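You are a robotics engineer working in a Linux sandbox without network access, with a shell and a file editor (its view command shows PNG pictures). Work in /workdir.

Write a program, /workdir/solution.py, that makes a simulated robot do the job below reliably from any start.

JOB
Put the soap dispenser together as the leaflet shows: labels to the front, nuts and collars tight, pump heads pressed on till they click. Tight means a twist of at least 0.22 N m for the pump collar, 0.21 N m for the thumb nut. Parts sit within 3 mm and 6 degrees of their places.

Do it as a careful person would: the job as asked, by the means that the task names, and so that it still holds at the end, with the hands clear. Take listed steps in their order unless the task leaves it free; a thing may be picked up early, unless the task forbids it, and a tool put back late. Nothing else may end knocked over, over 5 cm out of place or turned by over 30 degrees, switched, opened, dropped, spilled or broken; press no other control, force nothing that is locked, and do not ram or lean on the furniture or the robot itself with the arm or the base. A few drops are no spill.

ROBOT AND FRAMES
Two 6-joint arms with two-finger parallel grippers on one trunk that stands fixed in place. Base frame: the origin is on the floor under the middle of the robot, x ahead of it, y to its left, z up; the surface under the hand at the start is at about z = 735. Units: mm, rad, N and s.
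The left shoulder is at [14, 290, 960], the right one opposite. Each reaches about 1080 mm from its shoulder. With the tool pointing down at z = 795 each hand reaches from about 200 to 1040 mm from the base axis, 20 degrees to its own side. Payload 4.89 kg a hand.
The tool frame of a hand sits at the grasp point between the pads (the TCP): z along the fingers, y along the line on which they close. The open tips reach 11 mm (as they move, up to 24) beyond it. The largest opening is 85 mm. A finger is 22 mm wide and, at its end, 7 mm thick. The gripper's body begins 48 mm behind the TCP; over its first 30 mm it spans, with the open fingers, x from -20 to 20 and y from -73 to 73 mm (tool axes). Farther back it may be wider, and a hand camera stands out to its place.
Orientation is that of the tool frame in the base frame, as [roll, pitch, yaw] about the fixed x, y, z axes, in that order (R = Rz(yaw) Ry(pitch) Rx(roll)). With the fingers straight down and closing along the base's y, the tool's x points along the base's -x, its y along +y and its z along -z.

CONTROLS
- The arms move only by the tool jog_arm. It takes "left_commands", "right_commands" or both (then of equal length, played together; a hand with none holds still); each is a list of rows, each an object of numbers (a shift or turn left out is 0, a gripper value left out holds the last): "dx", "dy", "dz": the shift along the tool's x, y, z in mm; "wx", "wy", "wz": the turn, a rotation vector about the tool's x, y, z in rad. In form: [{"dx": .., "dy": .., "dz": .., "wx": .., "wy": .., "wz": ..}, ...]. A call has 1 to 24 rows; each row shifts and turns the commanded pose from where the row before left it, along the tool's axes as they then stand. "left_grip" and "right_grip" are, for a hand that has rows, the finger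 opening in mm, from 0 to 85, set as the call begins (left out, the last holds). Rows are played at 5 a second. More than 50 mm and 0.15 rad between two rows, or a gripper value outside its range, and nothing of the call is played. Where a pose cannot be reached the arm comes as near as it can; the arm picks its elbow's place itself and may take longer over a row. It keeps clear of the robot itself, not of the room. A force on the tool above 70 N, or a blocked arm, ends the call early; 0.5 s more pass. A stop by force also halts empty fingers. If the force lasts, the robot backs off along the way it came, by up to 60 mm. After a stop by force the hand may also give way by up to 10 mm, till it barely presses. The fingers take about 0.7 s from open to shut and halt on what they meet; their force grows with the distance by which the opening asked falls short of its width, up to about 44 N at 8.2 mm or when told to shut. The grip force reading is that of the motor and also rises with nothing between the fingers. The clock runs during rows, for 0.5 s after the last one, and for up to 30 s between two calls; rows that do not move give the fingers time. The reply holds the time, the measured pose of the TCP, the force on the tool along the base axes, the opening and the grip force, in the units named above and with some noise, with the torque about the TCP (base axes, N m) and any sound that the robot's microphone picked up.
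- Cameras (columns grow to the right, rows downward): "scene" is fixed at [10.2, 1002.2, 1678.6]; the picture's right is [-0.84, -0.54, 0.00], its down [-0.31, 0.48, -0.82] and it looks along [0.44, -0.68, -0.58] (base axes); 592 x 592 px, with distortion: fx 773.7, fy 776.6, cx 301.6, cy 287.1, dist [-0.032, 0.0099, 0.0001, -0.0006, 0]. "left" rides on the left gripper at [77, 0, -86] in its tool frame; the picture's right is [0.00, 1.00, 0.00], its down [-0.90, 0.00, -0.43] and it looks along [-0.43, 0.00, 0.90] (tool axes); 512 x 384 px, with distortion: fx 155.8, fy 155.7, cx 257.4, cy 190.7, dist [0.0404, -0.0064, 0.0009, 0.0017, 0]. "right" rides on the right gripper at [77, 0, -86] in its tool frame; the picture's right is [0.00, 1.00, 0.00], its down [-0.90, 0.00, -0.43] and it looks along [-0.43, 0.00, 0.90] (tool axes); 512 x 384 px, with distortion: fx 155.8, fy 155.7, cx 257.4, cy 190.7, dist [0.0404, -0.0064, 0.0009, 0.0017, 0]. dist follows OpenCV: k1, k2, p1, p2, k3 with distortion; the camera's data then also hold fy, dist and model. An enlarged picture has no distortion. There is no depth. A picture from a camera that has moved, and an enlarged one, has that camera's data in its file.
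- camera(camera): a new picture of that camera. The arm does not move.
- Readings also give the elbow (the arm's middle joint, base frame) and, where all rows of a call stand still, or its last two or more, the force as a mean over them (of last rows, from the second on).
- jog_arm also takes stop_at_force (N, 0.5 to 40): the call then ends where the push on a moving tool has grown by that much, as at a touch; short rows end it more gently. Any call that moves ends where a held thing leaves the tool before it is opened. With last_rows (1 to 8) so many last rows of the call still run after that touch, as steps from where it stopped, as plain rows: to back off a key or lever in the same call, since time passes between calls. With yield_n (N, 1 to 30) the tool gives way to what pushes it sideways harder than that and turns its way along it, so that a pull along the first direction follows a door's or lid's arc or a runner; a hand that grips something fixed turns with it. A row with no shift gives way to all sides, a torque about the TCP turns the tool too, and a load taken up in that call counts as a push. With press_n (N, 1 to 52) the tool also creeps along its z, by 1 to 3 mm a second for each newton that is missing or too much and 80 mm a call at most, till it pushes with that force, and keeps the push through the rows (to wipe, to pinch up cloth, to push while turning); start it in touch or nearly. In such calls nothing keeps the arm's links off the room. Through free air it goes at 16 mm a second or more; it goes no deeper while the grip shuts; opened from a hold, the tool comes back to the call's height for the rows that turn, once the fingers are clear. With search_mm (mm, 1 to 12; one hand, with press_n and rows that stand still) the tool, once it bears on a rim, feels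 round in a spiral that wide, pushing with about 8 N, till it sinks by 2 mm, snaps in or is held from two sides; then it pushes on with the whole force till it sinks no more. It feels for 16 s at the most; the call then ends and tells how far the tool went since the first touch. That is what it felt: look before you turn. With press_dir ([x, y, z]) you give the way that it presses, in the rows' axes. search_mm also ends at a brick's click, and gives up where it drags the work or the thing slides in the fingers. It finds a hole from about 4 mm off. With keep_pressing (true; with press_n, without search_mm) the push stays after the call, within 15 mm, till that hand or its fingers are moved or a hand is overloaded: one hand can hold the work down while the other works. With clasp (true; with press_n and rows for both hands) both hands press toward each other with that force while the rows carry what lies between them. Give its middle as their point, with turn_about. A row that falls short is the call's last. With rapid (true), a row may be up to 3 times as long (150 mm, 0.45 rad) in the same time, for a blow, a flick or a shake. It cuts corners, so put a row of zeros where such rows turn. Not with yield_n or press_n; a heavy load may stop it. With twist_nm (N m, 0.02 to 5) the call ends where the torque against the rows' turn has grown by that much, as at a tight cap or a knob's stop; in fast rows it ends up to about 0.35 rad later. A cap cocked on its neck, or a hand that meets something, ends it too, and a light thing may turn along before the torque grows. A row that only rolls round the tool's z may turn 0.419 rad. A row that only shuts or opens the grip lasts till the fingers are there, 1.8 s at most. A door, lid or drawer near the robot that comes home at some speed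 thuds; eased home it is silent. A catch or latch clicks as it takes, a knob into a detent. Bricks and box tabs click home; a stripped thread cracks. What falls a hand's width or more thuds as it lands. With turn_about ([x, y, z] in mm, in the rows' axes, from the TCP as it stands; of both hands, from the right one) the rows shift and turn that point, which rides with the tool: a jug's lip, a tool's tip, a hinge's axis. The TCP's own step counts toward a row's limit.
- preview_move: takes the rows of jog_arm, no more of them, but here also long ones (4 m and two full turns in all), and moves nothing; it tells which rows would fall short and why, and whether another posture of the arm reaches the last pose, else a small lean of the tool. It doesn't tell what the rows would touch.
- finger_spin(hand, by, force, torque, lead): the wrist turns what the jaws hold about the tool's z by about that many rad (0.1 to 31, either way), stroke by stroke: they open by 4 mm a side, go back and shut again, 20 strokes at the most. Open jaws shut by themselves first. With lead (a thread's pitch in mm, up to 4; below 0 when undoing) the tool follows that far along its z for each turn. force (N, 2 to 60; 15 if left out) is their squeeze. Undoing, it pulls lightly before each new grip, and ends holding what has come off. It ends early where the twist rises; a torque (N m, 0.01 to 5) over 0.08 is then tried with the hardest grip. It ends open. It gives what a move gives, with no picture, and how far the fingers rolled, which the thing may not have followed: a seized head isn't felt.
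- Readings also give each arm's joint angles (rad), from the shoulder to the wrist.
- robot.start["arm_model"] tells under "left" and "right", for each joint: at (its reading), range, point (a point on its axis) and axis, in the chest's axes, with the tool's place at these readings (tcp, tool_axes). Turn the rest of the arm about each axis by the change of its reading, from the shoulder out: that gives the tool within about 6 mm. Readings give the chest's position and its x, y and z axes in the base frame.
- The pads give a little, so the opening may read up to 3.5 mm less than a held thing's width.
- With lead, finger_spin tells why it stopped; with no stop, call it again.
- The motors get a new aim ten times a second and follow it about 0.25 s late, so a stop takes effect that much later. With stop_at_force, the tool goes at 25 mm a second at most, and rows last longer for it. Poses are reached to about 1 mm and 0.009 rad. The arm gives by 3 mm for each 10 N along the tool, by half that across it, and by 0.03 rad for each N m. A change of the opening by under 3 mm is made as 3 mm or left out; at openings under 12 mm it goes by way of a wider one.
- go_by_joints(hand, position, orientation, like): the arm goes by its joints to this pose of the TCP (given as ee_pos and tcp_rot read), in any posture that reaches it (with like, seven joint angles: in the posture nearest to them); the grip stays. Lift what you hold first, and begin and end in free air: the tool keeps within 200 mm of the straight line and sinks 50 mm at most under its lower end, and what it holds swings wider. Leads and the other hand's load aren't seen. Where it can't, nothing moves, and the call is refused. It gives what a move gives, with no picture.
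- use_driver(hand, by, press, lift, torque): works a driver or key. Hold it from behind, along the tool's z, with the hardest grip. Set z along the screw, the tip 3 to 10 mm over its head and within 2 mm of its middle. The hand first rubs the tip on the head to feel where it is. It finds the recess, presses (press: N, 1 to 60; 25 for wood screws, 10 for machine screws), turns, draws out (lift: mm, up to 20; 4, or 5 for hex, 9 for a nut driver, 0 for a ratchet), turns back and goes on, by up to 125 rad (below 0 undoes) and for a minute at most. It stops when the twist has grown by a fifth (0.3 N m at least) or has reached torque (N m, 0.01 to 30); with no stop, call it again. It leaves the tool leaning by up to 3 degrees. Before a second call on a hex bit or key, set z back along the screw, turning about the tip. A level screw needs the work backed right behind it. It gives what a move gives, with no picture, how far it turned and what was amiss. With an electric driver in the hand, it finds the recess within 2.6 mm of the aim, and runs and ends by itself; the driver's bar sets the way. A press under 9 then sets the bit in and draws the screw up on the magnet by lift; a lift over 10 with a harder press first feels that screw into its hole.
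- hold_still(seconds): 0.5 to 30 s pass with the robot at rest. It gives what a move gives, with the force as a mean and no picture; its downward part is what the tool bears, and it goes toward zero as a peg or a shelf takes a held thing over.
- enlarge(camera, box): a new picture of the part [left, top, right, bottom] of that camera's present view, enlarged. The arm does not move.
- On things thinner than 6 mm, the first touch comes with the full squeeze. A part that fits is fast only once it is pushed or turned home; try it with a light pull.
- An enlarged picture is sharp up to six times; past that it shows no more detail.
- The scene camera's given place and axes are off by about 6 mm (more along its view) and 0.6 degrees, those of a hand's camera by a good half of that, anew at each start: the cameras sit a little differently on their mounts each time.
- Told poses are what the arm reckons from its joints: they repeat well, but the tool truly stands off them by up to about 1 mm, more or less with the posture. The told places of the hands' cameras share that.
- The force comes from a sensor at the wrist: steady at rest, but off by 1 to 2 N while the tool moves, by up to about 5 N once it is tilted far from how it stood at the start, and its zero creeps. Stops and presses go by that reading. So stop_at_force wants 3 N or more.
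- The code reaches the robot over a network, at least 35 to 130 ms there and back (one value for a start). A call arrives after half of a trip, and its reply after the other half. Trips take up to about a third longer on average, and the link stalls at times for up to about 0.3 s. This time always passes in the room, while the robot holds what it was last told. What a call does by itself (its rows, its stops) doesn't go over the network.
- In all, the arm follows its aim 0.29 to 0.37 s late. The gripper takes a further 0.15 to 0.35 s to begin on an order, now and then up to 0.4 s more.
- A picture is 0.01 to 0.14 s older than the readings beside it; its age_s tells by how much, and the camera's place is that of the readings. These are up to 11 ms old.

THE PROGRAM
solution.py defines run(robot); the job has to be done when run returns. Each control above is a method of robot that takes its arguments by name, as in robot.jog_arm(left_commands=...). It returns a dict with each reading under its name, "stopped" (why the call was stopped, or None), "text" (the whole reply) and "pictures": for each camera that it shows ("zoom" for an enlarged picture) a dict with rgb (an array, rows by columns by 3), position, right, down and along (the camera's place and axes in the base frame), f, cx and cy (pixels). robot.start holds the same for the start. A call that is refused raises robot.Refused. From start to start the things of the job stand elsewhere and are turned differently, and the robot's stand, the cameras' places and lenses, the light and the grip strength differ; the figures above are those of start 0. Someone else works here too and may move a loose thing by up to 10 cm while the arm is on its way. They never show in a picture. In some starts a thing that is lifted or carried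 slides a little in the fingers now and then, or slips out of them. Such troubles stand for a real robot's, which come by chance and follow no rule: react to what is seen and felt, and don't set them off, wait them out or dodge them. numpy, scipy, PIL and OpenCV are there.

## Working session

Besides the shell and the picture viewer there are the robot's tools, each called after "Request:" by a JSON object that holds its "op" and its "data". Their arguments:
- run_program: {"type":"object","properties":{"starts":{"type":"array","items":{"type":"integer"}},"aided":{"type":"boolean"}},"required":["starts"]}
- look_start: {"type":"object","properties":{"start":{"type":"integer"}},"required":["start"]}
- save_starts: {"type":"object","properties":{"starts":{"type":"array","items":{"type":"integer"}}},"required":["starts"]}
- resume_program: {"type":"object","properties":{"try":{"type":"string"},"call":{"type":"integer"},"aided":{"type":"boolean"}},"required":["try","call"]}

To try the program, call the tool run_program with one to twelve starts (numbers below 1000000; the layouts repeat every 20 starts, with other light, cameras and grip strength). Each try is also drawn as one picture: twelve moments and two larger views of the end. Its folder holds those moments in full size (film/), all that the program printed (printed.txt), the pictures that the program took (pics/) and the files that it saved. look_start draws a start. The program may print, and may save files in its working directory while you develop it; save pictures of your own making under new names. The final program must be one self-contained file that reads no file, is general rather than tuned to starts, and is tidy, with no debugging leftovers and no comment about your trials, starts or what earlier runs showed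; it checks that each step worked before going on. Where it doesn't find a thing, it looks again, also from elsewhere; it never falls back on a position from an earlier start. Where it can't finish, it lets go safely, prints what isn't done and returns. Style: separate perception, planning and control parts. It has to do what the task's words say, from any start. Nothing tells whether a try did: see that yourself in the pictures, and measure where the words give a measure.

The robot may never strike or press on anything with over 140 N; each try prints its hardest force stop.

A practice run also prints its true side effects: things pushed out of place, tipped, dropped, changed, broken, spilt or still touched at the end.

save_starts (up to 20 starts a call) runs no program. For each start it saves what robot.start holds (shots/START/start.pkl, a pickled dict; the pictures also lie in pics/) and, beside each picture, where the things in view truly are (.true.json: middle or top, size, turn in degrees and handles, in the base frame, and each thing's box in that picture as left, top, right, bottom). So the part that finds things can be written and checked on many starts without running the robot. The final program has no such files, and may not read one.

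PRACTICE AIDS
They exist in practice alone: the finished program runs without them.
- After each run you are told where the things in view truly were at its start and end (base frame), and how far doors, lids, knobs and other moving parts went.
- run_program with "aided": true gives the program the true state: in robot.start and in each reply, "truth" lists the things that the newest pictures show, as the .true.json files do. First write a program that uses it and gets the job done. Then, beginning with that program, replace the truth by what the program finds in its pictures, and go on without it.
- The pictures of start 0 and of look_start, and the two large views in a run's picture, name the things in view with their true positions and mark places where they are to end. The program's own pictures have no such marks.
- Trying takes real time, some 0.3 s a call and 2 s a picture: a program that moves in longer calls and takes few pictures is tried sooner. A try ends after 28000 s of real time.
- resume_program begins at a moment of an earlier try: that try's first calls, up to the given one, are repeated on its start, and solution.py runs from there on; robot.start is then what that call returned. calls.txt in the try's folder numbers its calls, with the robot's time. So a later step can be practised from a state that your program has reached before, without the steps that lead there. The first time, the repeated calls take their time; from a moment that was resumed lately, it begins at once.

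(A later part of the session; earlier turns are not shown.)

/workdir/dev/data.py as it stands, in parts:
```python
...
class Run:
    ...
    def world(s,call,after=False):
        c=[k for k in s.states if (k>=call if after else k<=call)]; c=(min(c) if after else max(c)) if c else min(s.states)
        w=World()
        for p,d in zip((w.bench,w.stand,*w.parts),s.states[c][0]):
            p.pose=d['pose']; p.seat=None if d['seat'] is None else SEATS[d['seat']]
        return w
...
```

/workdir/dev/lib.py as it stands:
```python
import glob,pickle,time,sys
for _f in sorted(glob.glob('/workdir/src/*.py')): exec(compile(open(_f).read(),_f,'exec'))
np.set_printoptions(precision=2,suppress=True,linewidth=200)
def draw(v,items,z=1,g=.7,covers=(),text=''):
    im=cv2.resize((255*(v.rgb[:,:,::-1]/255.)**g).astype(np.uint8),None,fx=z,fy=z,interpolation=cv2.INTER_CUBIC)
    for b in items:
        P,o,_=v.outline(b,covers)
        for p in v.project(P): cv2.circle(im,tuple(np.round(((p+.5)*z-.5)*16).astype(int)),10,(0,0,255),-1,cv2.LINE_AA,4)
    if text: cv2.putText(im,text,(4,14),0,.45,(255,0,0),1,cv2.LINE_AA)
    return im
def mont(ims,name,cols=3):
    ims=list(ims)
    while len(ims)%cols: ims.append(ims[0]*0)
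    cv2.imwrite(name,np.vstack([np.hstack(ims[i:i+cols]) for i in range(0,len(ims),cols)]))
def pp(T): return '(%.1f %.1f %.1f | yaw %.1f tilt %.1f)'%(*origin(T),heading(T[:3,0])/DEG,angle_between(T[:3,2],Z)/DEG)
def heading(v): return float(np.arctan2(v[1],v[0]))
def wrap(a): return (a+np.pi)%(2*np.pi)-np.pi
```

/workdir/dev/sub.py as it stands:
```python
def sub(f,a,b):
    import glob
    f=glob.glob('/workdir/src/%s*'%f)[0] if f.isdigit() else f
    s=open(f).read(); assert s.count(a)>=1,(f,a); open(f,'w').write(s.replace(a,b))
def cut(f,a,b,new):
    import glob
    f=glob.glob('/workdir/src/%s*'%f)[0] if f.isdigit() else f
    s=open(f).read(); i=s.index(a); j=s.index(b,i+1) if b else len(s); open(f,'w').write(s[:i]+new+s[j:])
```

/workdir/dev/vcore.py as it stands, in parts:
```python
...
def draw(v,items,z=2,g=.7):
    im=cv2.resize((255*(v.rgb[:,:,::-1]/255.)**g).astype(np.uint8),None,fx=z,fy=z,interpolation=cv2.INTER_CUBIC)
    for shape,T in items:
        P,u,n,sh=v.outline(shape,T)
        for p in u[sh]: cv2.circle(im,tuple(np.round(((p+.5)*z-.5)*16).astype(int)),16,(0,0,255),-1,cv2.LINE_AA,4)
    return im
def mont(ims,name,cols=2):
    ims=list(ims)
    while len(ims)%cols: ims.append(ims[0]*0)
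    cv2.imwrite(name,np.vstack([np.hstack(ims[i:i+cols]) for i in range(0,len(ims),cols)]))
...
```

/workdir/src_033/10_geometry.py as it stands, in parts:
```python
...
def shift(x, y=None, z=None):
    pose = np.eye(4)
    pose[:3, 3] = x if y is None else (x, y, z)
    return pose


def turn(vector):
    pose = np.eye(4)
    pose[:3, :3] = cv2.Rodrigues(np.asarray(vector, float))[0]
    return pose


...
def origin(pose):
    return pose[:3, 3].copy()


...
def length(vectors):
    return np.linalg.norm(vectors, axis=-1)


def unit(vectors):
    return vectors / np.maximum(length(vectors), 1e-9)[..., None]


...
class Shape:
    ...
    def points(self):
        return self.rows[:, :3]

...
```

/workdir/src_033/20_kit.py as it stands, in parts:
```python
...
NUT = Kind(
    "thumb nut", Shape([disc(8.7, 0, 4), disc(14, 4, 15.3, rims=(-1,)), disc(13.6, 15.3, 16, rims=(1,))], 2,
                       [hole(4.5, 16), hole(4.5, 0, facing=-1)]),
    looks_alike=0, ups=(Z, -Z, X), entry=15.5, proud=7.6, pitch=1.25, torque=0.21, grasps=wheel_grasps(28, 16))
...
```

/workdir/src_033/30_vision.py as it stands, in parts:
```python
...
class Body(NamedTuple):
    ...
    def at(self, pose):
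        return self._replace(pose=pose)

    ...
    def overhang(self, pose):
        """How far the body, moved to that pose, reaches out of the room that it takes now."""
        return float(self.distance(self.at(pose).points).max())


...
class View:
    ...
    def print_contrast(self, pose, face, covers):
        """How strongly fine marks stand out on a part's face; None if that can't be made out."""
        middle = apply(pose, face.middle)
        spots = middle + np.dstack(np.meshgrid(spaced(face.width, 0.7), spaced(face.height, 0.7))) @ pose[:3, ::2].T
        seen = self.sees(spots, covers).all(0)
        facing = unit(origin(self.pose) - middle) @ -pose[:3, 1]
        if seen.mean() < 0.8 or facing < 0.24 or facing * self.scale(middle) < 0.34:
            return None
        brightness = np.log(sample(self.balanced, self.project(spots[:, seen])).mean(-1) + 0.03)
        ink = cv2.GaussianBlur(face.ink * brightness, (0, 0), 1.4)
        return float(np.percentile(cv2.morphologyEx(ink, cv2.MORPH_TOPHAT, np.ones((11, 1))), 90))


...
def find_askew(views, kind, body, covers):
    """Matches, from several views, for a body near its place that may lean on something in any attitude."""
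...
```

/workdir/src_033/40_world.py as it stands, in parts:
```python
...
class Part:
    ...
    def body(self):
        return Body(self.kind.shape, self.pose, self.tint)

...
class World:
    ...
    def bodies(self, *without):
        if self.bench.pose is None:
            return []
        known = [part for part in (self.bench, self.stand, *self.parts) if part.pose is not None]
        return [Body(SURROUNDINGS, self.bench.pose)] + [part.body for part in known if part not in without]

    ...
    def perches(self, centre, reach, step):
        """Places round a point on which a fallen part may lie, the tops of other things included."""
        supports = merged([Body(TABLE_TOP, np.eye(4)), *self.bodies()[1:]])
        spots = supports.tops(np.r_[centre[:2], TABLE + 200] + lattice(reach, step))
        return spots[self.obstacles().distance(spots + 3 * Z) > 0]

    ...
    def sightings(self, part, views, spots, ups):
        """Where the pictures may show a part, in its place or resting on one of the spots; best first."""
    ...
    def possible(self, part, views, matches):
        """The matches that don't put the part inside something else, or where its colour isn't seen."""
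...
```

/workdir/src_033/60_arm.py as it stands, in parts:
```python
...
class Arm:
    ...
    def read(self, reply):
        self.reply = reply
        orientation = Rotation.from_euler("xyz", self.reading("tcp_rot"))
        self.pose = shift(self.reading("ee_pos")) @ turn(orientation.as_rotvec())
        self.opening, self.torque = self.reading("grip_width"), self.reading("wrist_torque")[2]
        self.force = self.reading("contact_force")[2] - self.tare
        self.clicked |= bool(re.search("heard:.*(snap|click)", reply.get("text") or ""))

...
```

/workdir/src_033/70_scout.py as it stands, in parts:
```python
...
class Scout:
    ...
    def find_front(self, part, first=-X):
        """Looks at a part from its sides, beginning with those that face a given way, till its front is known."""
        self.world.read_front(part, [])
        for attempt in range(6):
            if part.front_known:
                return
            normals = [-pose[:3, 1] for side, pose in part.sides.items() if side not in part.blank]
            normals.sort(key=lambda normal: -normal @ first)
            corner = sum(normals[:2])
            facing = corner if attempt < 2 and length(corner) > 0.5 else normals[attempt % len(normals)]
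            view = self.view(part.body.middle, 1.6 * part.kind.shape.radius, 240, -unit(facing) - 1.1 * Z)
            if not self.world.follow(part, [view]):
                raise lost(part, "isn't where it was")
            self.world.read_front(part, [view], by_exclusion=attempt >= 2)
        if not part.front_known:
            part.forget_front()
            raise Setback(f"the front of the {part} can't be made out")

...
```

View /workdir/viz/a.png

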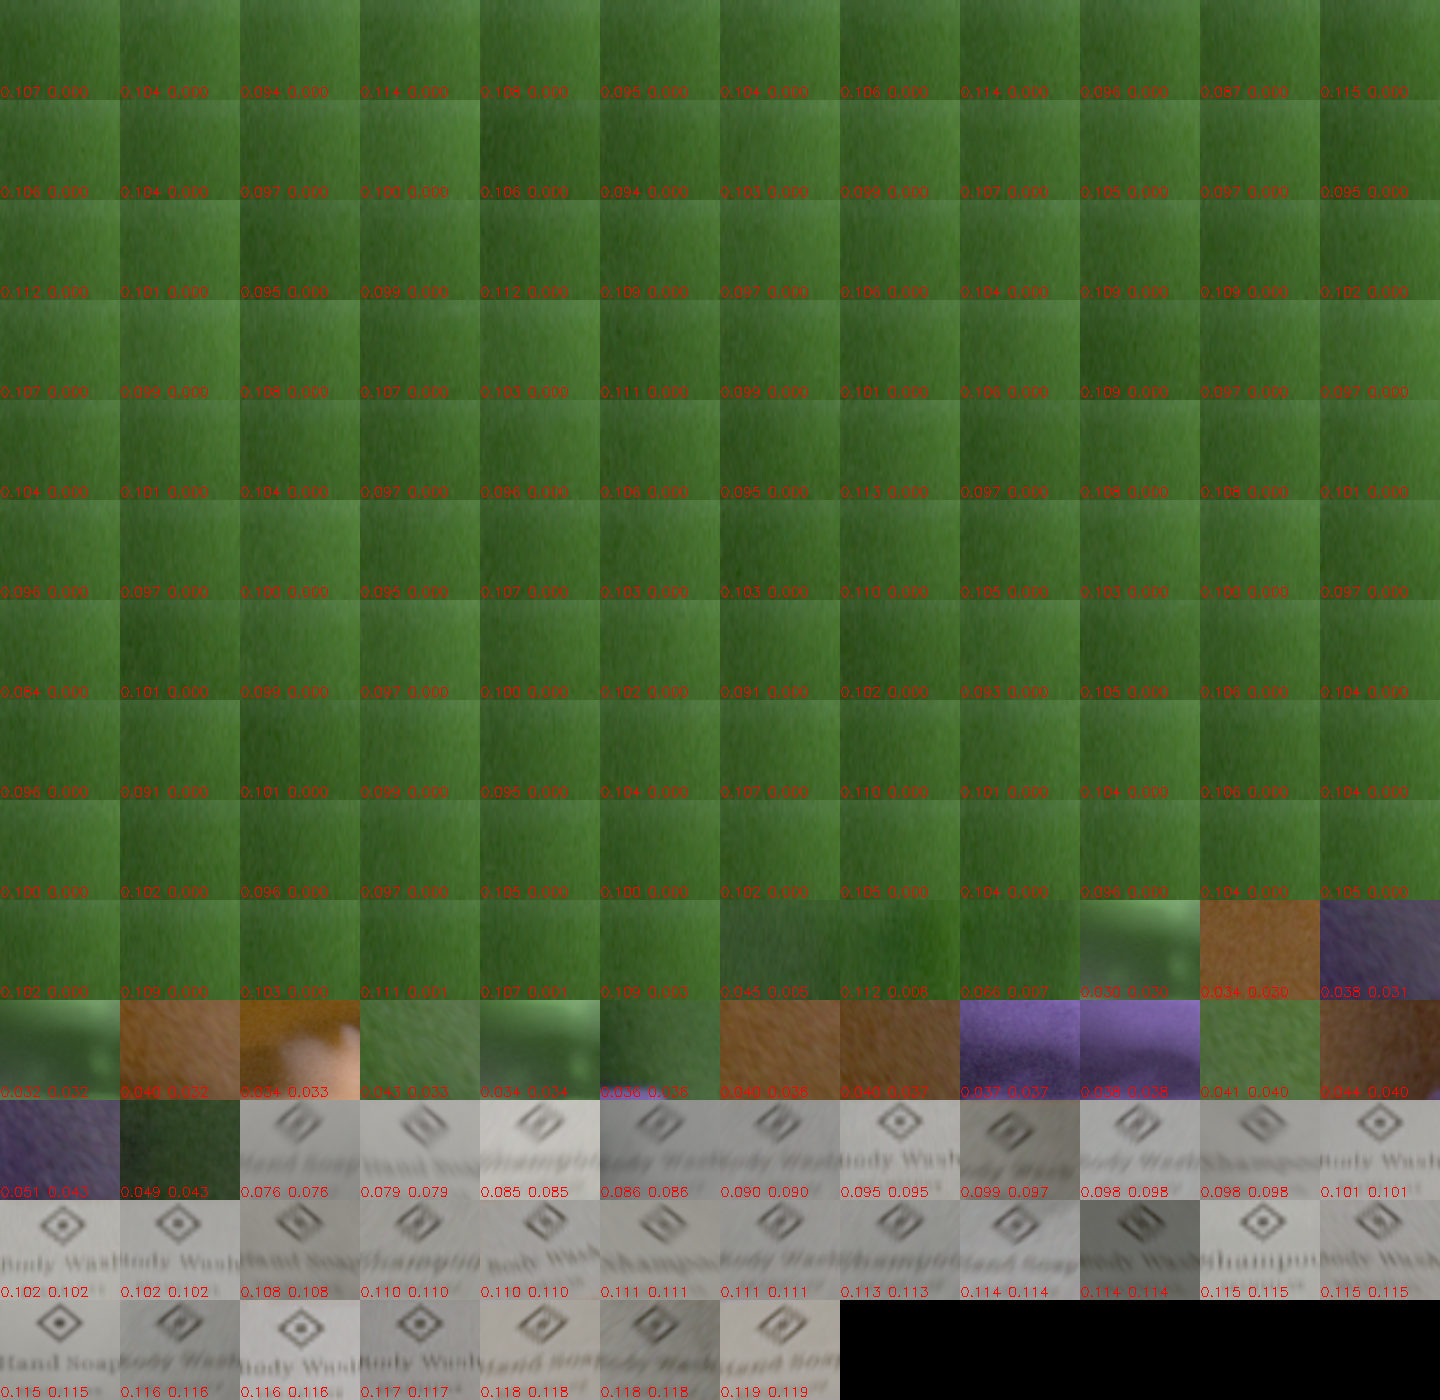

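```bash
cd /workdir && cat > /tmp/e.py <<'E'
exec(open('/workdir/dev/sub.py').read())
sub('30','''        ink = cv2.GaussianBlur(face.ink * brightness, (0, 0), 1.4)
        return float(np.percentile(cv2.morphologyEx(ink, cv2.MORPH_TOPHAT, np.ones((11, 1))), 90))
''','''        ink = np.pad(cv2.GaussianBlur(face.ink * brightness, (0, 0), 1.4), ((5, 5), (0, 0)), "edge")
        return float(np.percentile(cv2.morphologyEx(ink, cv2.MORPH_TOPHAT, np.ones((11, 1)))[5:-5], 90))
''')
sub('70','''            view = self.view(part.body.middle, 1.6 * part.kind.shape.radius, 240, -unit(facing) - 1.1 * Z)
''','''            askance = 0.1 * attempt * turn(2 * attempt * Z)[:3, 0]  # so that a glare doesn't spoil every look
            view = self.view(part.body.middle, 1.6 * part.kind.shape.radius, 240, askance - unit(facing) - 1.1 * Z)
''')
E
python3 /tmp/e.py; sed -n 255,310p runs/034_start407/printed.txt | cut -c1-190
```

```text
    #238 t482 l n1  p[698.4, -104.3, 973.1] F[-0.2, 0.8, -0.9] Mz-0.02 w24.0 g39 y118.9  
  inhand bottle 46 score 0.35 was 0.35 [0. 0. 0.] spin 0.0 
  near stand [47, 48] score 0.63 (700.8 -25.9 747.0 yaw -91.1 tilt 0.0) moved [ 0.32 -0.24 -0.  ] 0.0 
    #242 t485 l n1  p[698.4, -104.3, 973.1] F[-0.3, 0.6, -1.0] Mz-0.02 w24.0 g38 y118.9  
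    #243 t487 l n4  p[699.4, -104.3, 926.6] F[0.3, 0.5, 0.0] Mz-0.02 w24.0 g39 y118.9  
    #244 t488 l n1  p[699.4, -104.4, 927.6] F[0.0, 0.9, -0.6] Mz-0.02 w24.0 g39 y118.9  
    #245 t489 l n12 {'force': 6.0} p[699.4, -104.2, 922.6] F[0.0, 0.6, 0.6] Mz-0.01 w24.0 g39 y118.9 STOP the force on the tool changed by as much as was as 
    #246 t490 l n2  p[699.5, -104.3, 924.3] F[0.3, 0.7, -0.5] Mz-0.02 w24.0 g38 y118.9  
    #247 t492 l n12 {'force': 9.0} p[699.6, -104.2, 922.4] F[0.7, 0.3, 0.3] Mz-0.02 w24.0 g39 y118.9 STOP the force on the tool changed by as much as was as 
    #248 t493 l n2  p[698.7, -104.5, 924.1] F[0.6, 0.2, -0.6] Mz-0.02 w24.0 g38 y118.9  
    #249 t494 l n12 {'force': 9.0} p[698.9, -104.7, 922.6] F[0.1, 0.4, 0.9] Mz-0.02 w24.0 g39 y118.9 STOP the force on the tool changed by as much as was as 
    #250 t496 l n2  p[699.1, -105.5, 924.4] F[0.3, 0.3, -0.4] Mz-0.03 w24.0 g39 y118.9  
    #251 t497 l n12 {'force': 9.0} p[699.5, -105.2, 922.4] F[0.3, 0.8, 1.1] Mz-0.01 w24.0 g38 y118.9 STOP the force on the tool changed by as much as was as 
    #252 t498 l n2  p[699.6, -105.2, 924.5] F[-0.1, 0.5, -0.5] Mz-0.01 w24.0 g39 y118.9  
    #253 t500 l n12 {'force': 9.0} p[700.5, -104.8, 922.6] F[0.4, 0.9, 0.7] Mz0.00 w24.0 g39 y118.9 STOP the force on the tool changed by as much as was as 
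    #254 t501 l n2  p[699.9, -103.8, 924.7] F[0.3, 0.5, -0.5] Mz-0.02 w24.0 g39 y118.9  
    #255 t502 l n12 {'force': 9.0} p[700.3, -103.9, 922.2] F[0.5, 0.6, 0.3] Mz0.01 w23.6 g39 y118.9 STOP the force on the tool changed by as much as was as 
    #256 t503 l n2  p[699.1, -104.2, 924.0] F[-0.2, -0.2, -0.3] Mz-0.02 w23.6 g39 y118.9  
    #257 t505 l n12 {'force': 9.0} p[699.8, -103.9, 922.3] F[0.3, 0.6, 0.9] Mz-0.03 w23.6 g38 y118.9 STOP the force on the tool changed by as much as was as 
    #258 t506 l n2  p[698.4, -104.5, 924.7] F[0.1, 0.0, -0.1] Mz-0.02 w23.6 g39 y118.9  
    #259 t508 l n12 {'force': 9.0} p[698.9, -104.2, 922.3] F[0.2, 0.3, 0.5] Mz-0.01 w23.6 g38 y118.9 STOP the force on the tool changed by as much as was as 
    #260 t509 l n2  p[697.0, -105.2, 925.2] F[0.1, 0.9, -0.8] Mz-0.03 w23.6 g38 y118.9  
    #261 t510 l n12 {'force': 9.0} p[697.7, -105.4, 922.2] F[0.3, 0.4, 0.9] Mz-0.02 w23.6 g38 y118.9 STOP the force on the tool changed by as much as was as 
    #262 t511 l n2  p[698.1, -105.9, 924.0] F[0.2, 0.5, -0.4] Mz-0.03 w23.6 g39 y118.9  
    #263 t513 l n12 {'force': 9.0} p[698.4, -105.9, 922.4] F[0.2, 0.5, 0.7] Mz-0.02 w23.6 g39 y118.9 STOP the force on the tool changed by as much as was as 
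    #264 t514 l n2  p[698.8, -106.6, 924.5] F[-0.1, 0.7, -0.5] Mz-0.03 w23.6 g39 y118.9  
    #265 t516 l n12 {'force': 9.0} p[699.1, -106.5, 922.2] F[0.2, 0.7, 1.2] Mz-0.02 w23.6 g38 y118.9 STOP the force on the tool changed by as much as was as 
    #266 t517 l n2  p[700.0, -105.9, 924.6] F[0.2, 0.6, -0.5] Mz-0.03 w23.6 g39 y118.9  
    #267 t518 l n12 {'force': 9.0} p[700.2, -105.5, 922.3] F[0.3, 0.1, 0.9] Mz0.00 w23.6 g38 y118.9 STOP the force on the tool changed by as much as was as 
    #268 t520 l n2  p[701.5, -104.9, 924.5] F[0.4, 0.6, -1.0] Mz-0.01 w23.6 g39 y118.9  
    #269 t521 l n12 {'force': 9.0} p[701.3, -104.9, 922.2] F[0.7, 0.5, 1.1] Mz-0.01 w23.6 g39 y118.9 STOP the force on the tool changed by as much as was as 
    #270 t522 l n2  p[700.9, -103.8, 924.2] F[-0.1, 0.5, -0.8] Mz-0.02 w23.6 g38 y118.9  
    #271 t524 l n12 {'force': 9.0} p[701.2, -103.7, 922.0] F[0.2, 0.4, 0.6] Mz-0.02 w23.6 g38 y118.9 STOP the force on the tool changed by as much as was as 
    #272 t525 l n2  p[699.9, -103.0, 924.3] F[0.2, 0.4, -0.7] Mz-0.02 w23.6 g38 y118.9  
    #273 t526 l n11 {'force': 9.0} p[700.2, -103.0, 922.1] F[0.3, 0.5, 0.3] Mz-0.01 w23.6 g38 y118.9 STOP the force on the tool changed by as much as was as 
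    #274 t527 l n2  p[699.4, -103.3, 924.6] F[0.0, 0.9, -0.8] Mz-0.02 w23.6 g38 y118.9  
    #275 t529 l n12 {'force': 9.0} p[699.6, -102.4, 921.8] F[0.3, 0.8, 0.7] Mz-0.01 w23.6 g38 y118.9 STOP the force on the tool changed by as much as was as 
    #276 t530 l n2  p[698.3, -103.0, 924.3] F[0.3, 0.9, -0.1] Mz-0.01 w23.6 g38 y118.9  
    #277 t532 l n11 {'force': 9.0} p[698.8, -103.0, 922.1] F[0.2, 0.9, 0.9] Mz-0.01 w23.6 g38 y118.9 STOP the force on the tool changed by as much as was as 
    #278 t533 l n2  p[697.0, -104.0, 924.6] F[0.4, 0.6, -0.4] Mz-0.02 w23.6 g38 y118.9  
    #279 t534 l n12 {'force': 9.0} p[697.6, -104.0, 921.9] F[0.9, 0.4, 0.6] Mz-0.01 w23.6 g39 y118.9 STOP the force on the tool changed by as much as was as 
    #280 t536 l n4  p[699.0, -104.2, 972.9] F[0.5, 0.4, -0.7] Mz-0.02 w23.6 g38 y118.9  
Trying again: the purple bottle doesn't go in.
SET_DOWN #280 (436.0 185.8 735.0 yaw -30.0 tilt 0.0) real 788
    #281 t540 l n19  p[435.5, 186.1, 924.7] F[0.0, 0.8, -0.1] Mz-0.01 w23.6 g39 y179.9  
  inhand bottle 49 score 0.27 was 0.25 [0. 0. 0.] spin 2.1 
    #283 t542 l n1  p[435.6, 186.1, 924.7] F[0.5, 0.8, 0.0] Mz-0.01 w23.6 g39 y179.9  
    #284 t543 l n3  p[435.7, 186.1, 902.9] F[0.2, 0.7, -0.3] Mz-0.01 w23.6 g38 y179.9  
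    #285 t544 l n1  p[436.9, 185.9, 901.6] F[-0.2, 0.6, -0.1] Mz-0.01 w23.6 g38 y179.9  
    #286 t547 l n13 {'force': 4} p[437.7, 185.7, 869.6] F[0.7, 0.7, 0.7] Mz-0.02 w23.6 g38 y179.9 STOP the force on the tool changed by as much as was as 
    #287 t548 l n1  p[437.6, 185.7, 869.6] F[0.0, 0.3, 0.3] Mz-0.02 w23.6 g38 y179.9  
    #288 t550 l n1 {'grip': 36.0} p[437.1, 186.3, 870.0] F[0.8, 1.1, 0.4] Mz-0.02 w35.5 g0 y179.9  
    #289 t551 l n3  p[437.2, 185.7, 920.0] F[0.4, 1.0, 0.1] Mz-0.01 w35.5 g0 y179.9  
  near bottle [50] score 0.69 (431.5 185.9 735.0 yaw -38.3 tilt 0.0) moved [-4.49  0.11  0.  ] 8.3 
  near bottle [51] score 0.69 (431.6 186.0 735.0 yaw -38.3 tilt 0.0) moved [0.04 0.04 0.  ] 0.0 
    #292 t553 l n7 {'grip': 85.0} p[392.1, 32.9, 936.9] F[1.3, 1.4, 0.4] Mz-0.05 w85.2 g0 y-147.8  
```

```bash
cd /workdir && sed -n 294,470p runs/034_start411/printed.txt | grep -v "grip': 85" | cut -c1-170
```

```text
MOUNT #258 ('thumb nut', (-135, 0, 122.7)) (669.2 153.1 869.7 yaw -66.0 tilt 0.0) real 711
    #259 t510 l n15  p[596.5, 282.5, 962.7] F[0.2, 0.4, -0.1] Mz-0.02 w18.0 g0 y178.1 STOP the held thing left the tool; the commanded pose i ['heard: thud']
Trying again: the thumb nut slipped out of the fingers.
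SEARCH #259 thumb nut real 712
  sight #265 thumb nut [(0.77, 611, 248, 755), (np.float64(0.62), 611, 247, 755), (0.54, 590, 347, 770), (0.5, 593, 346, 770)] [60, 61, 62] [] cpu 3
  adopt thumb nut True [0.71] (611.3 247.6 744.4 yaw -48.3 tilt 0.4)
  PIN #272 thumb nut True from 0.77 (611.3 248.1 747.0 yaw 0.0 tilt 0.0) to 0.71 (611.3 247.6 744.4 yaw -48.3 tilt 0.4) [63, 64, 65]  cpu 10
PICK #272 thumb nut left w28 tilt 0 real 744
    #273 t556 l n23 {'grip': 40.0} p[591.6, 346.0, 823.4] F[-0.1, 1.2, 1.4] Mz0.01 w40.0 g0 y-179.9  
  near thumb nut [66] score 0.79 (590.4 347.5 747.0 yaw 0.0 tilt 0.0) moved [-1.16  0.69  0.  ] 0.0 
    #275 t558 l n2  p[590.5, 347.6, 813.8] F[0.2, 0.3, 0.4] Mz0.00 w40.0 g0 y-179.9  
    #276 t559 l n1  p[590.4, 347.5, 812.6] F[0.3, 0.1, 0.2] Mz-0.01 w40.0 g0 y-179.9  
    #277 t561 l n9 {'force': 8} p[590.5, 347.3, 773.3] F[0.4, 0.5, 0.8] Mz0.01 w40.0 g0 y-179.9  
    #278 t563 l n1 {'grip': 18.0} p[590.5, 347.2, 773.4] F[0.1, 0.4, 0.8] Mz0.00 w27.6 g36 y-179.9  
    #279 t564 l n3  p[590.4, 347.3, 803.5] F[0.6, 0.1, -0.4] Mz-0.03 w27.6 g36 y-179.9  
MOUNT #279 ('thumb nut', (135, 0, 122.7)) (711.3 -113.5 869.7 yaw -51.0 tilt 0.0) real 760
    #280 t569 l n20  p[710.9, -113.3, 961.7] F[-0.5, 0.8, 0.4] Mz-0.02 w27.6 g36 y128.9  
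  inhand thumb nut 67 score 0.43 was 0.43 [0. 0. 0.] spin 0.0 
  near stand [68, 69] score 0.60 (690.0 20.0 747.0 yaw -81.0 tilt 0.0) moved [-0.25  0.17 -0.  ] 0.0 
    #284 t572 l n1  p[711.0, -113.5, 962.8] F[-0.4, 0.6, 0.2] Mz-0.02 w27.6 g36 y128.9  
    #285 t573 l n4  p[711.5, -113.3, 916.3] F[0.3, 0.7, -0.1] Mz-0.01 w27.6 g36 y128.9  
    #286 t574 l n1  p[711.5, -113.3, 916.4] F[0.5, 0.7, -0.2] Mz-0.01 w27.6 g36 y128.9  
    #287 t576 l n5 {'force': 6.0} p[711.3, -113.2, 908.3] F[-0.1, 1.2, 0.6] Mz-0.03 w27.6 g36 y128.9 STOP the force on the tool changed by as much as was as 
    #288 t577 l n2  p[711.3, -113.2, 910.3] F[0.4, 0.1, -0.2] Mz-0.01 w27.6 g36 y128.9  
    #289 t578 l n3 {'force': 9.0} p[711.2, -112.9, 903.4] F[-0.1, 1.4, 3.1] Mz0.01 w27.2 g35 y129.0  
    #290 t580 l n1  p[711.1, -112.9, 903.4] F[2.8, 2.2, -0.9] Mz-0.03 w27.2 g35 y128.9  
    #291 t581 l n1 {'grip': 40.0} p[711.0, -113.2, 903.5] F[0.5, 0.4, 0.5] Mz0.00 w40.4 g0 y128.9  
    #292 t582 l n3  p[711.0, -113.1, 954.3] F[0.2, -0.3, 0.2] Mz-0.03 w40.4 g0 y128.9  
  near thumb nut [70] score 0.75 (711.0 -112.7 877.3 yaw -51.0 tilt 0.0) moved [-0.13  0.68  0.  ] 0.0 
SCREW #293 thumb nut real 783
    #294 t588 l n24 {'grip': 40.0} p[711.2, -113.0, 954.2] F[0.6, 0.9, 0.9] Mz-0.01 w40.4 g0 y-49.6  
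    #295 t589 l n1 {'grip': 40.0} p[711.2, -113.0, 954.2] F[0.3, 1.0, 1.1] Mz-0.01 w40.4 g0 y-49.6  
  near stand [71, 72] score 0.61 (689.9 19.5 747.0 yaw -80.9 tilt 0.0) moved [-0.1  -0.52  0.  ] 0.1 
  near thumb nut [73] score 0.76 (711.1 -113.1 877.3 yaw -51.0 tilt 0.0) moved [0.1  0.07 0.  ] 0.0 
    #298 t592 l n2  p[711.1, -114.3, 944.1] F[0.1, 0.9, 0.9] Mz0.00 w40.4 g0 y-49.6  
    #299 t593 l n1  p[711.4, -112.6, 944.0] F[-0.3, 0.8, 0.5] Mz-0.01 w40.4 g0 y-49.6  
    #300 t596 l n9 {'force': 8} p[711.2, -112.7, 904.0] F[-0.1, 0.1, 1.1] Mz-0.01 w40.4 g0 y-49.6  
    #301 t597 l n1 {'grip': 18.0} p[711.0, -112.9, 904.2] F[-0.4, 0.5, 1.2] Mz0.00 w27.6 g33 y-49.6  
    #302 t601 l n14 {'nm': 0.21} p[711.1, -112.8, 902.9] F[-0.5, 0.4, 1.2] Mz0.04 w27.6 g33 y-10.3  
    #303 t602 l n1 {'grip': 40.0} p[711.1, -112.8, 902.9] F[-0.1, 0.2, 0.9] Mz-0.01 w40.4 g0 y-10.4  
    #304 t606 l n14 {'nm': 0.5} p[711.1, -112.7, 902.4] F[0.5, 1.0, -0.2] Mz-0.01 w40.8 g0 y-49.6  
    #305 t607 l n1  p[711.1, -112.8, 902.2] F[0.5, 0.7, -0.3] Mz-0.01 w40.8 g0 y-49.6  
    #306 t609 l n1 {'grip': 18.0} p[711.1, -112.8, 902.3] F[0.5, 0.5, -0.1] Mz0.00 w27.6 g37 y-49.6  
    #307 t612 l n14 {'nm': 0.21} p[711.0, -112.7, 901.4] F[-0.1, 1.1, 0.3] Mz0.02 w27.6 g36 y-10.3  
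    #308 t614 l n1 {'grip': 40.0} p[711.0, -112.7, 901.4] F[0.2, 0.7, 0.4] Mz-0.01 w40.4 g0 y-10.4  
    #309 t617 l n14 {'nm': 0.5} p[711.1, -112.6, 901.2] F[0.4, -0.1, 0.4] Mz-0.01 w40.4 g0 y-49.5  
    #310 t618 l n1  p[711.0, -112.6, 901.2] F[0.2, -0.3, 0.4] Mz-0.02 w40.4 g0 y-49.6  
    #311 t619 l n1 {'grip': 18.0} p[711.1, -112.5, 901.3] F[0.6, 0.5, 1.3] Mz-0.01 w28.0 g38 y-50.1  
    #312 t623 l n14 {'nm': 0.21} p[710.8, -112.8, 900.1] F[0.1, 1.0, -0.1] Mz0.02 w28.0 g38 y-10.5  
    #313 t624 l n1 {'grip': 40.0} p[710.9, -112.8, 900.1] F[0.4, 0.3, -0.1] Mz-0.01 w40.0 g0 y-10.5  
    #314 t628 l n14 {'nm': 0.5} p[710.9, -112.7, 899.9] F[0.2, 0.3, -0.1] Mz-0.01 w40.0 g0 y-49.7  
    #315 t629 l n1  p[710.9, -112.7, 900.0] F[0.2, 0.4, -0.2] Mz-0.02 w40.0 g0 y-49.7  
    #316 t630 l n1 {'grip': 18.0} p[711.0, -112.7, 900.1] F[0.3, 0.6, 0.1] Mz-0.02 w27.6 g36 y-49.7  
    #317 t634 l n14 {'nm': 0.21} p[711.0, -112.8, 898.8] F[-0.2, 0.6, 3.4] Mz0.02 w27.6 g36 y-10.6  
    #318 t635 l n1 {'grip': 40.0} p[710.8, -112.7, 898.3] F[0.0, 0.3, 0.2] Mz-0.01 w39.6 g0 y-10.8  
    #319 t639 l n14 {'nm': 0.5} p[710.7, -112.6, 898.0] F[0.3, 0.6, 1.0] Mz-0.01 w39.6 g0 y-49.8  
    #320 t640 l n1  p[710.7, -112.6, 898.2] F[0.3, 0.5, 0.8] Mz-0.01 w39.6 g0 y-49.9  
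    #321 t641 l n1 {'grip': 18.0} p[710.8, -112.6, 898.2] F[0.8, 0.8, 0.7] Mz0.00 w27.2 g35 y-49.9  
    #322 t645 l n14 {'nm': 0.21} p[710.8, -112.9, 897.0] F[0.1, 0.5, 0.6] Mz0.02 w27.2 g35 y-10.8  
    #323 t646 l n1 {'grip': 40.0} p[710.8, -112.9, 897.0] F[0.4, 0.4, 0.6] Mz-0.01 w40.4 g0 y-10.8  
    #324 t650 l n14 {'nm': 0.5} p[711.0, -112.9, 896.9] F[0.1, 0.3, 0.3] Mz0.00 w40.4 g0 y-49.9  
    #325 t651 l n1  p[711.0, -112.9, 897.0] F[-0.3, 0.2, 0.4] Mz0.00 w40.4 g0 y-49.9  
    #326 t652 l n1 {'grip': 18.0} p[711.1, -112.8, 897.0] F[0.8, 0.6, 1.0] Mz0.01 w28.0 g35 y-49.9  
    #327 t656 l n14 {'nm': 0.21} p[710.8, -112.6, 895.9] F[0.1, -0.1, 3.5] Mz0.03 w28.0 g35 y-10.9  
    #328 t657 l n1 {'grip': 40.0} p[710.7, -112.5, 895.5] F[0.6, 0.4, 0.5] Mz0.00 w40.0 g0 y-10.5  
    #329 t661 l n14 {'nm': 0.5} p[710.9, -112.7, 895.4] F[-0.2, 0.4, 0.5] Mz0.00 w40.0 g0 y-49.8  
    #330 t662 l n1  p[710.9, -112.7, 895.3] F[-0.2, 0.3, 0.4] Mz-0.01 w40.0 g0 y-49.8  
    #331 t664 l n1 {'grip': 18.0} p[710.9, -112.7, 895.4] F[-0.4, 0.2, 0.2] Mz-0.01 w27.6 g35 y-49.8  
    #332 t666 l n9 {'nm': 0.21} p[711.4, -113.4, 894.8] F[0.0, -0.2, 0.5] Mz0.02 w27.6 g35 y114.9  
    #333 t672 l n24 {'nm': 0.21} p[711.3, -113.1, 893.9] F[-0.6, 1.3, 0.8] Mz-0.18 w27.2 g33 y62.4 STOP the torque grew by the amount asked; the commanded 
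    #334 t673 l n1 {'nm': 1} p[711.3, -113.1, 893.9] F[-0.1, 0.6, 0.4] Mz0.22 w27.2 g34 y62.4  
    #335 t674 l n1 {'nm': 1} p[711.3, -113.2, 893.8] F[0.5, 0.4, 0.1] Mz0.25 w27.2 g33 y60.9  
    #336 t675 l n1 {'nm': 1} p[711.3, -113.2, 893.8] F[0.4, 0.0, 0.1] Mz0.24 w27.2 g34 y59.8  
    #337 t676 l n1 {'nm': 1} p[711.3, -113.1, 893.8] F[0.7, 0.3, 0.3] Mz0.27 w26.8 g33 y58.8  
    #338 t676 l n1 {'nm': 1} p[711.3, -113.1, 893.8] F[0.2, 0.1, 1.1] Mz0.30 w26.8 g34 y57.7  
    #339 t678 l n1 {'nm': 1} p[711.3, -113.1, 893.8] F[0.4, 0.3, 0.8] Mz0.33 w26.8 g33 y56.7  
   final height 0.03156310732140355 Mz0.33
    #340 t679 l n1 {'grip': 40.0} p[711.3, -113.1, 893.8] F[0.6, 0.2, 0.3] Mz-0.02 w40.0 g0 y56.1  
    #341 t680 l n2  p[711.1, -113.1, 944.2] F[0.1, 0.3, -0.2] Mz-0.03 w40.0 g0 y56.1  
  near stand [74, 75] score 0.68 (690.2 19.8 747.0 yaw -81.0 tilt 0.0) moved [ 0.22  0.35 -0.  ] 0.0 
  near thumb nut [76] score 0.73 (711.2 -112.8 869.7 yaw -51.0 tilt 0.0) moved [-0.   -0.07  0.  ] 0.0 
SHOVE #343 thumb nut real 953
Trying again: the thumb nut lies where the hand has no room.
SEARCH #343 thumb nut real 953
  sight #350 thumb nut [(0.76, 611, 247, 755), (0.6, 611, 247, 755), (0.26, 613, 250, 761), (np.float64(0.25), 611, 250, 761)] [77, 78, 79] [] cpu 2
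  adopt thumb nut True [0.77] (611.5 247.5 763.0 yaw -180.0 tilt 180.0)
  PIN #357 thumb nut True from 0.76 (611.4 247.5 747.0 yaw -0.0 tilt 0.0) to 0.77 (611.5 247.5 763.0 yaw -180.0 tilt 180.0) [80, 81, 82]  cpu 10
PICK #357 thumb nut left w28 tilt 135 real 988
    #358 t736 l n24 {'grip': 40.0} p[563.3, 247.7, 808.6] F[2.2, 0.0, 1.3] Mz-0.03 w39.6 g0 y179.7  
  near thumb nut [83] score 0.64 (610.6 247.7 763.0 yaw -180.0 tilt 180.0) moved [-0.94  0.22 -0.  ] 0.0 
    #360 t737 l n2  p[569.7, 247.4, 801.1] F[1.8, 0.4, 2.2] Mz-0.05 w39.6 g0 y179.6  
    #361 t738 l n1  p[569.2, 247.9, 802.4] F[2.3, -0.3, 1.6] Mz0.01 w39.6 g0 y179.6  
    #362 t740 l n9 {'force': 8} p[596.6, 247.9, 775.0] F[1.1, 0.3, 1.6] Mz-0.06 w39.6 g0 y179.6  
    #363 t742 l n1 {'grip': 18.0} p[596.5, 247.7, 775.3] F[0.8, -0.4, 3.9] Mz-0.02 w27.2 g34 y179.6  
    #364 t743 l n3  p[596.7, 248.1, 804.9] F[2.0, 0.0, 0.8] Mz-0.05 w27.2 g34 y179.6  
SET_DOWN #364 (429.8 118.8 749.0 yaw 0.0 tilt 90.0) real 1007
    #365 t748 l n20  p[442.8, 118.5, 801.9] F[-1.3, 0.9, -1.3] Mz0.04 w27.2 g34 y-179.7  
  inhand thumb nut 84 score 0.48 was 0.45 [-0.3  -0.   -0.74] spin 0.0 
    #367 t749 l n1  p[442.7, 118.6, 801.9] F[-1.1, 0.7, -1.1] Mz0.02 w27.2 g33 y-179.7  
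    #368 t751 l n3  p[442.6, 118.8, 779.8] F[-1.1, 0.8, -1.5] Mz0.03 w27.2 g34 y-179.7  
    #369 t752 l n1  p[442.6, 118.3, 781.6] F[-1.4, 0.6, -1.6] Mz0.00 w27.2 g34 y179.8  
    #370 t754 l n8 {'force': 4} p[442.6, 118.5, 764.7] F[-1.8, 1.2, -0.1] Mz0.07 w27.2 g33 y179.8 STOP the force on the tool changed by as much as was as 
    #371 t755 l n1  p[442.6, 118.5, 764.7] F[-1.9, 1.2, -0.4] Mz0.08 w27.2 g34 y179.8  
    #372 t756 l n1 {'grip': 40.0} p[442.6, 118.6, 764.7] F[-1.8, 1.1, -0.5] Mz0.06 w40.0 g0 y179.8  
    #373 t758 l n3  p[477.6, 118.8, 800.3] F[-1.0, 2.2, -1.4] Mz0.15 w40.0 g0 y179.8  
  near thumb nut [85] score 0.06 (429.0 111.1 749.0 yaw -175.2 tilt 90.0) moved [-0.8 -7.7 -0. ] 3.2 
Trying again: the thumb nut isn't where it should be.
SEARCH #374 thumb nut real 1021
  sight #380 thumb nut [(np.float64(0.37), 421, 138, 749), (np.float64(0.31), 421, 139, 743), (np.float64(0.3), 417, 138, 743), (np.float64(0.24), 417, 138, 749)] [86, 87
  adopt thumb nut True [0.63] (429.3 138.3 749.0 yaw 2.8 tilt 90.0)
  PIN #387 thumb nut True from 0.37 (428.8 138.6 749.0 yaw -176.3 tilt 90.0) to 0.63 (429.3 138.3 749.0 yaw 2.8 tilt 90.0) [89, 90, 91]  cpu 10
PICK #387 thumb nut left w28 tilt 90 real 1055
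    #388 t807 l n24 {'grip': 40.0} p[421.3, 137.4, 940.9] F[-0.1, -0.1, 1.0] Mz-0.02 w39.6 g0 y-178.0  
    #389 t809 l n3 {'grip': 40.0} p[422.0, 137.7, 816.0] F[1.0, 0.6, 1.1] Mz0.01 w39.6 g0 y-178.0  
  near thumb nut [92] score 0.77 (429.2 138.2 749.0 yaw 4.6 tilt 90.0) moved [-0.08 -0.11 -0.  ] 0.1 
    #391 t810 l n2  p[421.8, 137.8, 805.3] F[0.1, 1.6, 0.3] Mz-0.01 w39.6 g0 y-178.0  
    #392 t811 l n1  p[422.1, 137.7, 806.4] F[-0.2, 0.6, 0.5] Mz-0.01 w39.6 g0 y-178.5  
    #393 t814 l n9 {'force': 8} p[421.3, 138.1, 766.6] F[-0.1, 0.7, 0.1] Mz0.01 w39.6 g0 y-178.5  
    #394 t815 l n1 {'grip': 18.0} p[421.3, 138.2, 766.5] F[0.0, 0.9, 0.4] Mz0.01 w27.6 g36 y-178.5  
    #395 t816 l n3  p[421.1, 138.2, 797.0] F[0.6, 0.2, -0.2] Mz-0.02 w27.6 g36 y-178.5  
SET_DOWN #395 (458.8 40.1 749.0 yaw -30.0 tilt 90.0) real 1069
    #396 t818 l n7  p[452.1, 43.5, 807.7] F[0.4, 0.5, -0.1] Mz-0.01 w27.6 g36 y150.1  
  inhand thumb nut 93 score 0.67 was 0.67 [0. 0. 0.] spin 0.0 
    #398 t820 l n1  p[452.8, 43.8, 807.3] F[1.0, 0.1, 0.2] Mz-0.02 w27.6 g36 y150.1  
    #399 t821 l n3  p[452.6, 43.8, 786.0] F[0.4, 0.4, 0.1] Mz0.01 w27.6 g36 y150.1  
    #400 t822 l n1  p[452.6, 43.7, 784.7] F[0.2, 0.3, -0.4] Mz0.00 w27.6 g36 y150.1  
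    #401 t824 l n8 {'force': 4} p[452.2, 44.1, 765.8] F[0.7, 0.6, -0.1] Mz0.00 w27.2 g35 y150.1 STOP the force on the tool changed by as much as was as 
    #402 t825 l n1  p[452.3, 44.1, 766.3] F[0.8, 0.4, 0.3] Mz0.01 w27.2 g35 y150.1  
    #403 t826 l n1 {'grip': 40.0} p[452.3, 44.1, 766.3] F[0.6, 0.3, 0.6] Mz0.01 w40.4 g0 y150.1  
    #404 t828 l n3  p[452.1, 44.1, 816.6] F[0.3, 0.7, -0.1] Mz-0.03 w40.4 g0 y150.1  
  near thumb nut [94] score 0.77 (459.7 41.4 749.0 yaw 150.5 tilt 90.0) moved [ 0.85  1.26 -0.  ] 0.3 
PICK #405 thumb nut left w28 tilt 45 real 1082
    #406 t833 l n8 {'grip': 40.0} p[406.0, 71.8, 798.5] F[1.1, -0.1, 1.5] Mz-0.08 w40.4 g0 y150.2  
  near thumb nut [95] score 0.83 (459.5 41.6 749.0 yaw 150.4 tilt 90.0) moved [-0.21  0.2   0.  ] 0.2 
    #408 t834 l n2  p[411.5, 68.9, 791.0] F[1.2, -0.7, 2.0] Mz-0.03 w40.4 g0 y150.2  
    #409 t835 l n1  p[411.5, 68.9, 791.0] F[1.1, -0.8, 2.2] Mz-0.03 w40.4 g0 y150.2  
    #410 t838 l n9 {'force': 8} p[436.3, 54.6, 763.3] F[1.4, -0.1, 1.8] Mz-0.11 w40.4 g0 y150.2  
    #411 t840 l n1 {'grip': 18.0} p[436.3, 54.6, 763.3] F[1.6, 0.0, 1.8] Mz-0.11 w27.6 g34 y150.2  
    #412 t841 l n3  p[435.9, 55.1, 793.6] F[0.9, 0.0, 0.9] Mz-0.10 w27.6 g34 y150.2  
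SET_DOWN #412 (422.5 88.8 735.0 yaw -30.0 tilt 0.0) real 1091
    #413 t844 l n14  p[435.7, 81.8, 803.9] F[-0.2, 2.0, -1.1] Mz0.13 w27.6 g34 y150.5  
  inhand thumb nut 96 score 0.81 was 0.49 [-0.69  0.4  -0.  ] spin 0.0 
    #415 t846 l n1  p[434.8, 81.3, 801.5] F[0.5, 1.2, -1.3] Mz0.08 w27.6 g34 y150.0  
    #416 t847 l n3  p[434.6, 81.1, 779.3] F[-0.3, 1.9, -1.2] Mz0.13 w27.6 g34 y150.0  
    #417 t848 l n1  p[435.3, 81.8, 780.0] F[-0.1, 1.2, -0.9] Mz0.07 w27.6 g35 y149.5  
    #418 t850 l n8 {'force': 4} p[434.9, 81.6, 762.3] F[-0.6, 1.4, -0.8] Mz0.06 w27.6 g34 y149.5 STOP the force on the tool changed by as much as was as 
    #419 t851 l n1  p[434.8, 81.6, 762.4] F[-0.6, 1.4, -1.0] Mz0.06 w27.6 g34 y149.5  
    #420 t853 l n1 {'grip': 40.0} p[434.8, 81.6, 762.4] F[-0.7, 1.4, -1.2] Mz0.05 w40.4 g0 y149.5  
    #421 t854 l n3  p[465.4, 64.0, 798.0] F[-0.3, 1.2, -1.5] Mz0.04 w40.8 g0 y149.5  
  near thumb nut [97] score 0.84 (421.8 89.4 735.0 yaw -30.0 tilt 0.0) moved [-0.72  0.66  0.  ] 0.0 
PICK #422 thumb nut left w28 tilt 0 real 1103
    #423 t858 l n8 {'grip': 40.0} p[421.8, 89.2, 812.0] F[0.1, 0.7, 0.5] Mz-0.02 w40.4 g0 y150.0  
  near thumb nut [98] score 0.77 (421.9 89.3 735.0 yaw -30.0 tilt 0.0) moved [ 0.07 -0.09  0.  ] 0.0 
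    #425 t859 l n2  p[422.0, 89.2, 801.8] F[0.3, 0.8, 1.1] Mz0.01 w40.4 g0 y150.0  
    #426 t860 l n1  p[421.8, 89.2, 800.7] F[0.5, 0.6, 0.9] Mz0.01 w40.4 g0 y150.0  
```

```bash
cd /workdir && cat > dev/t44.py <<'E'
exec(open('/workdir/dev/data.py').read())
r=Run('034_start411'); ims=[]
for c in (272,357):
    calls=[k for k in r.files if k<=c][-3:]; views=[r.view(k) for k in calls]; w=r.world(c)
    part=min((p for p in w.parts if p.kind is NUT),key=lambda p:length(origin(p.pose)-(611,248,750)) if p.pose is not None else 0); part.pose=None; part.lost_at=np.array([611,248,750.])
    kind=NUT; body=part.body.at(shift(611.3,248.1,747)); covers=w.bodies()
    spots=w.perches(body.points.mean(0),15+.3*kind.shape.radius,kind.grain)
    level=w.sightings(part,views,spots,kind.ups)
    for m in level[:4]: print(c,'level %.2f'%m.score,pp(m.pose))
    for m in w.possible(part,views,find_askew(views,kind,body,covers))[:5]: print(c,'askew %.2f'%m.score,pp(m.pose),[round(body.at(m.pose).overhang(l.pose),1) for l in level[:3]])
    ims+=[draw(v,[],1) for v in views]
mont(ims,'viz/a.png',3)
E
python3 dev/t44.py; grep -n "purple bottle" runs/034_start407/printed.txt | head; sed -n 186,208p runs/034_start407/printed.txt | cut -c1-170
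```

```text
272 level 0.63 (611.6 247.5 763.0 | yaw -180.0 tilt 180.0)
272 level 0.51 (611.3 247.0 747.0 | yaw -0.0 tilt 0.0)
272 level 0.16 (616.7 255.8 761.0 | yaw -117.7 tilt 90.0)
272 level 0.15 (610.0 256.4 761.0 | yaw 91.8 tilt 90.0)
272 askew 0.76 (611.3 247.7 744.4 | yaw -0.0 tilt 0.3) [2.6, 2.6, 14.5]
272 askew 0.76 (611.3 247.6 744.4 | yaw 16.3 tilt 0.4) [2.6, 2.7, 14.5]
272 askew 0.76 (611.3 247.6 744.4 | yaw -0.0 tilt 0.3) [2.6, 2.6, 14.5]
272 askew 0.75 (611.3 247.6 744.4 | yaw -15.9 tilt 0.4) [2.6, 2.7, 14.5]
272 askew 0.75 (611.4 247.6 744.4 | yaw -30.8 tilt 0.5) [2.6, 2.7, 14.5]
357 level 0.64 (611.5 247.5 763.0 | yaw 180.0 tilt 180.0)
357 level 0.56 (611.0 247.3 747.0 | yaw 0.0 tilt 0.0)
357 level 0.17 (620.7 238.0 761.0 | yaw -47.6 tilt 90.0)
357 level 0.15 (616.2 256.4 761.0 | yaw -118.4 tilt 90.0)
357 askew 0.77 (611.4 247.6 744.6 | yaw -23.2 tilt 0.2) [2.4, 2.4, 14.3]
357 askew 0.76 (611.4 247.6 744.6 | yaw 16.4 tilt 0.3) [2.4, 2.4, 14.3]
357 askew 0.76 (611.4 247.6 744.6 | yaw -0.0 tilt 0.2) [2.4, 2.4, 14.3]
357 askew 0.76 (611.4 247.6 744.6 | yaw -0.0 tilt 0.2) [2.4, 2.4, 14.3]
357 askew 0.76 (611.4 247.6 744.6 | yaw 36.7 tilt 0.2) [2.4, 2.4, 14.3]
34:  adopt purple bottle True [0.76, np.float64(0.11), np.float64(0.1), np.float64(0.07)] (738.8 227.2 747.0 yaw -6.6 tilt 0.0)
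204:PICK #187 purple bottle left w24 tilt 0 real 600
297:Trying again: the purple bottle doesn't go in.
339:PICK #315 purple bottle left w24 tilt 0 real 837
    #172 t390 l n1 {'grip': 14.0} p[743.6, 320.3, 881.2] F[0.2, 0.2, 1.0] Mz-0.01 w24.0 g42 y-175.4  
    #173 t392 l n4  p[743.4, 320.4, 926.0] F[0.6, 0.1, -0.7] Mz-0.02 w24.0 g42 y-175.4  
MOUNT #173 ('bottle', (0, 0, 12)) (701.5 -25.8 759.0 yaw -91.0 tilt 0.0) real 578
    #174 t396 l n17  p[701.1, -26.3, 973.9] F[0.3, 0.3, 0.3] Mz-0.02 w24.0 g42 y149.2  
  inhand bottle 37 score 0.75 was 0.75 [0. 0. 0.] spin 0.0 
  near stand [38, 39] score 0.62 (700.8 -25.8 747.0 yaw -91.1 tilt 0.0) moved [-0.7   0.03 -0.  ] 0.0 
    #178 t399 l n1  p[701.2, -26.2, 973.9] F[0.5, 0.1, -0.1] Mz-0.02 w24.0 g42 y149.2  
    #179 t400 l n4  p[701.2, -26.1, 928.2] F[0.4, 0.2, 0.0] Mz-0.02 w24.0 g42 y149.2  
    #180 t401 l n1  p[699.8, -25.7, 927.2] F[0.0, 1.0, 0.0] Mz-0.02 w24.0 g42 y148.7  
    #181 t404 l n12 {'force': 6.0} p[700.3, -25.8, 893.4] F[-0.3, 0.8, 4.1] Mz-0.02 w24.0 g42 y148.7  
    #182 t405 l n1  p[700.4, -25.7, 894.1] F[0.1, 0.1, 0.1] Mz-0.01 w24.0 g42 y148.7  
    #183 t407 l n1 {'grip': 36.0} p[700.3, -25.7, 894.3] F[0.4, 0.5, 0.6] Mz-0.01 w35.5 g0 y148.7  
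    #184 t408 l n3  p[700.2, -25.6, 944.0] F[0.6, 0.2, -0.1] Mz-0.02 w35.5 g0 y148.7  
  near bottle [40] score 0.75 (700.4 -25.4 759.0 yaw -91.4 tilt 0.0) moved [-0.32  0.44  0.  ] 0.4 
    #186 t411 l n5 {'grip': 85.0} p[665.5, -162.6, 934.1] F[-0.1, 0.0, 0.3] Mz-0.02 w85.2 g0 y149.7  
  near bottle [41] score 0.77 (700.5 -24.7 759.0 yaw -91.7 tilt 0.0) moved [0.08 0.63 0.  ] 0.3 
  print 0.171 (700.5 -24.7 759.0 yaw -91.7 tilt 0.0)
  print 0.012 (700.5 -24.7 759.0 yaw -1.7 tilt 0.0)
PICK #187 purple bottle left w24 tilt 0 real 600
    #188 t415 l n11 {'grip': 36.0} p[739.7, 226.8, 932.5] F[0.2, -0.1, 0.6] Mz-0.03 w36.4 g0 y-156.6  
  near bottle [42] score 0.69 (738.1 227.7 747.0 yaw -5.7 tilt 0.0) moved [-0.67  0.5   0.  ] 0.9 
    #190 t417 l n2  p[738.4, 227.1, 922.7] F[0.5, -0.1, 0.1] Mz-0.03 w36.4 g0 y-156.0  
    #191 t418 l n1  p[739.2, 227.6, 920.6] F[-0.3, 0.1, 0.8] Mz0.00 w36.4 g0 y-155.5  
```

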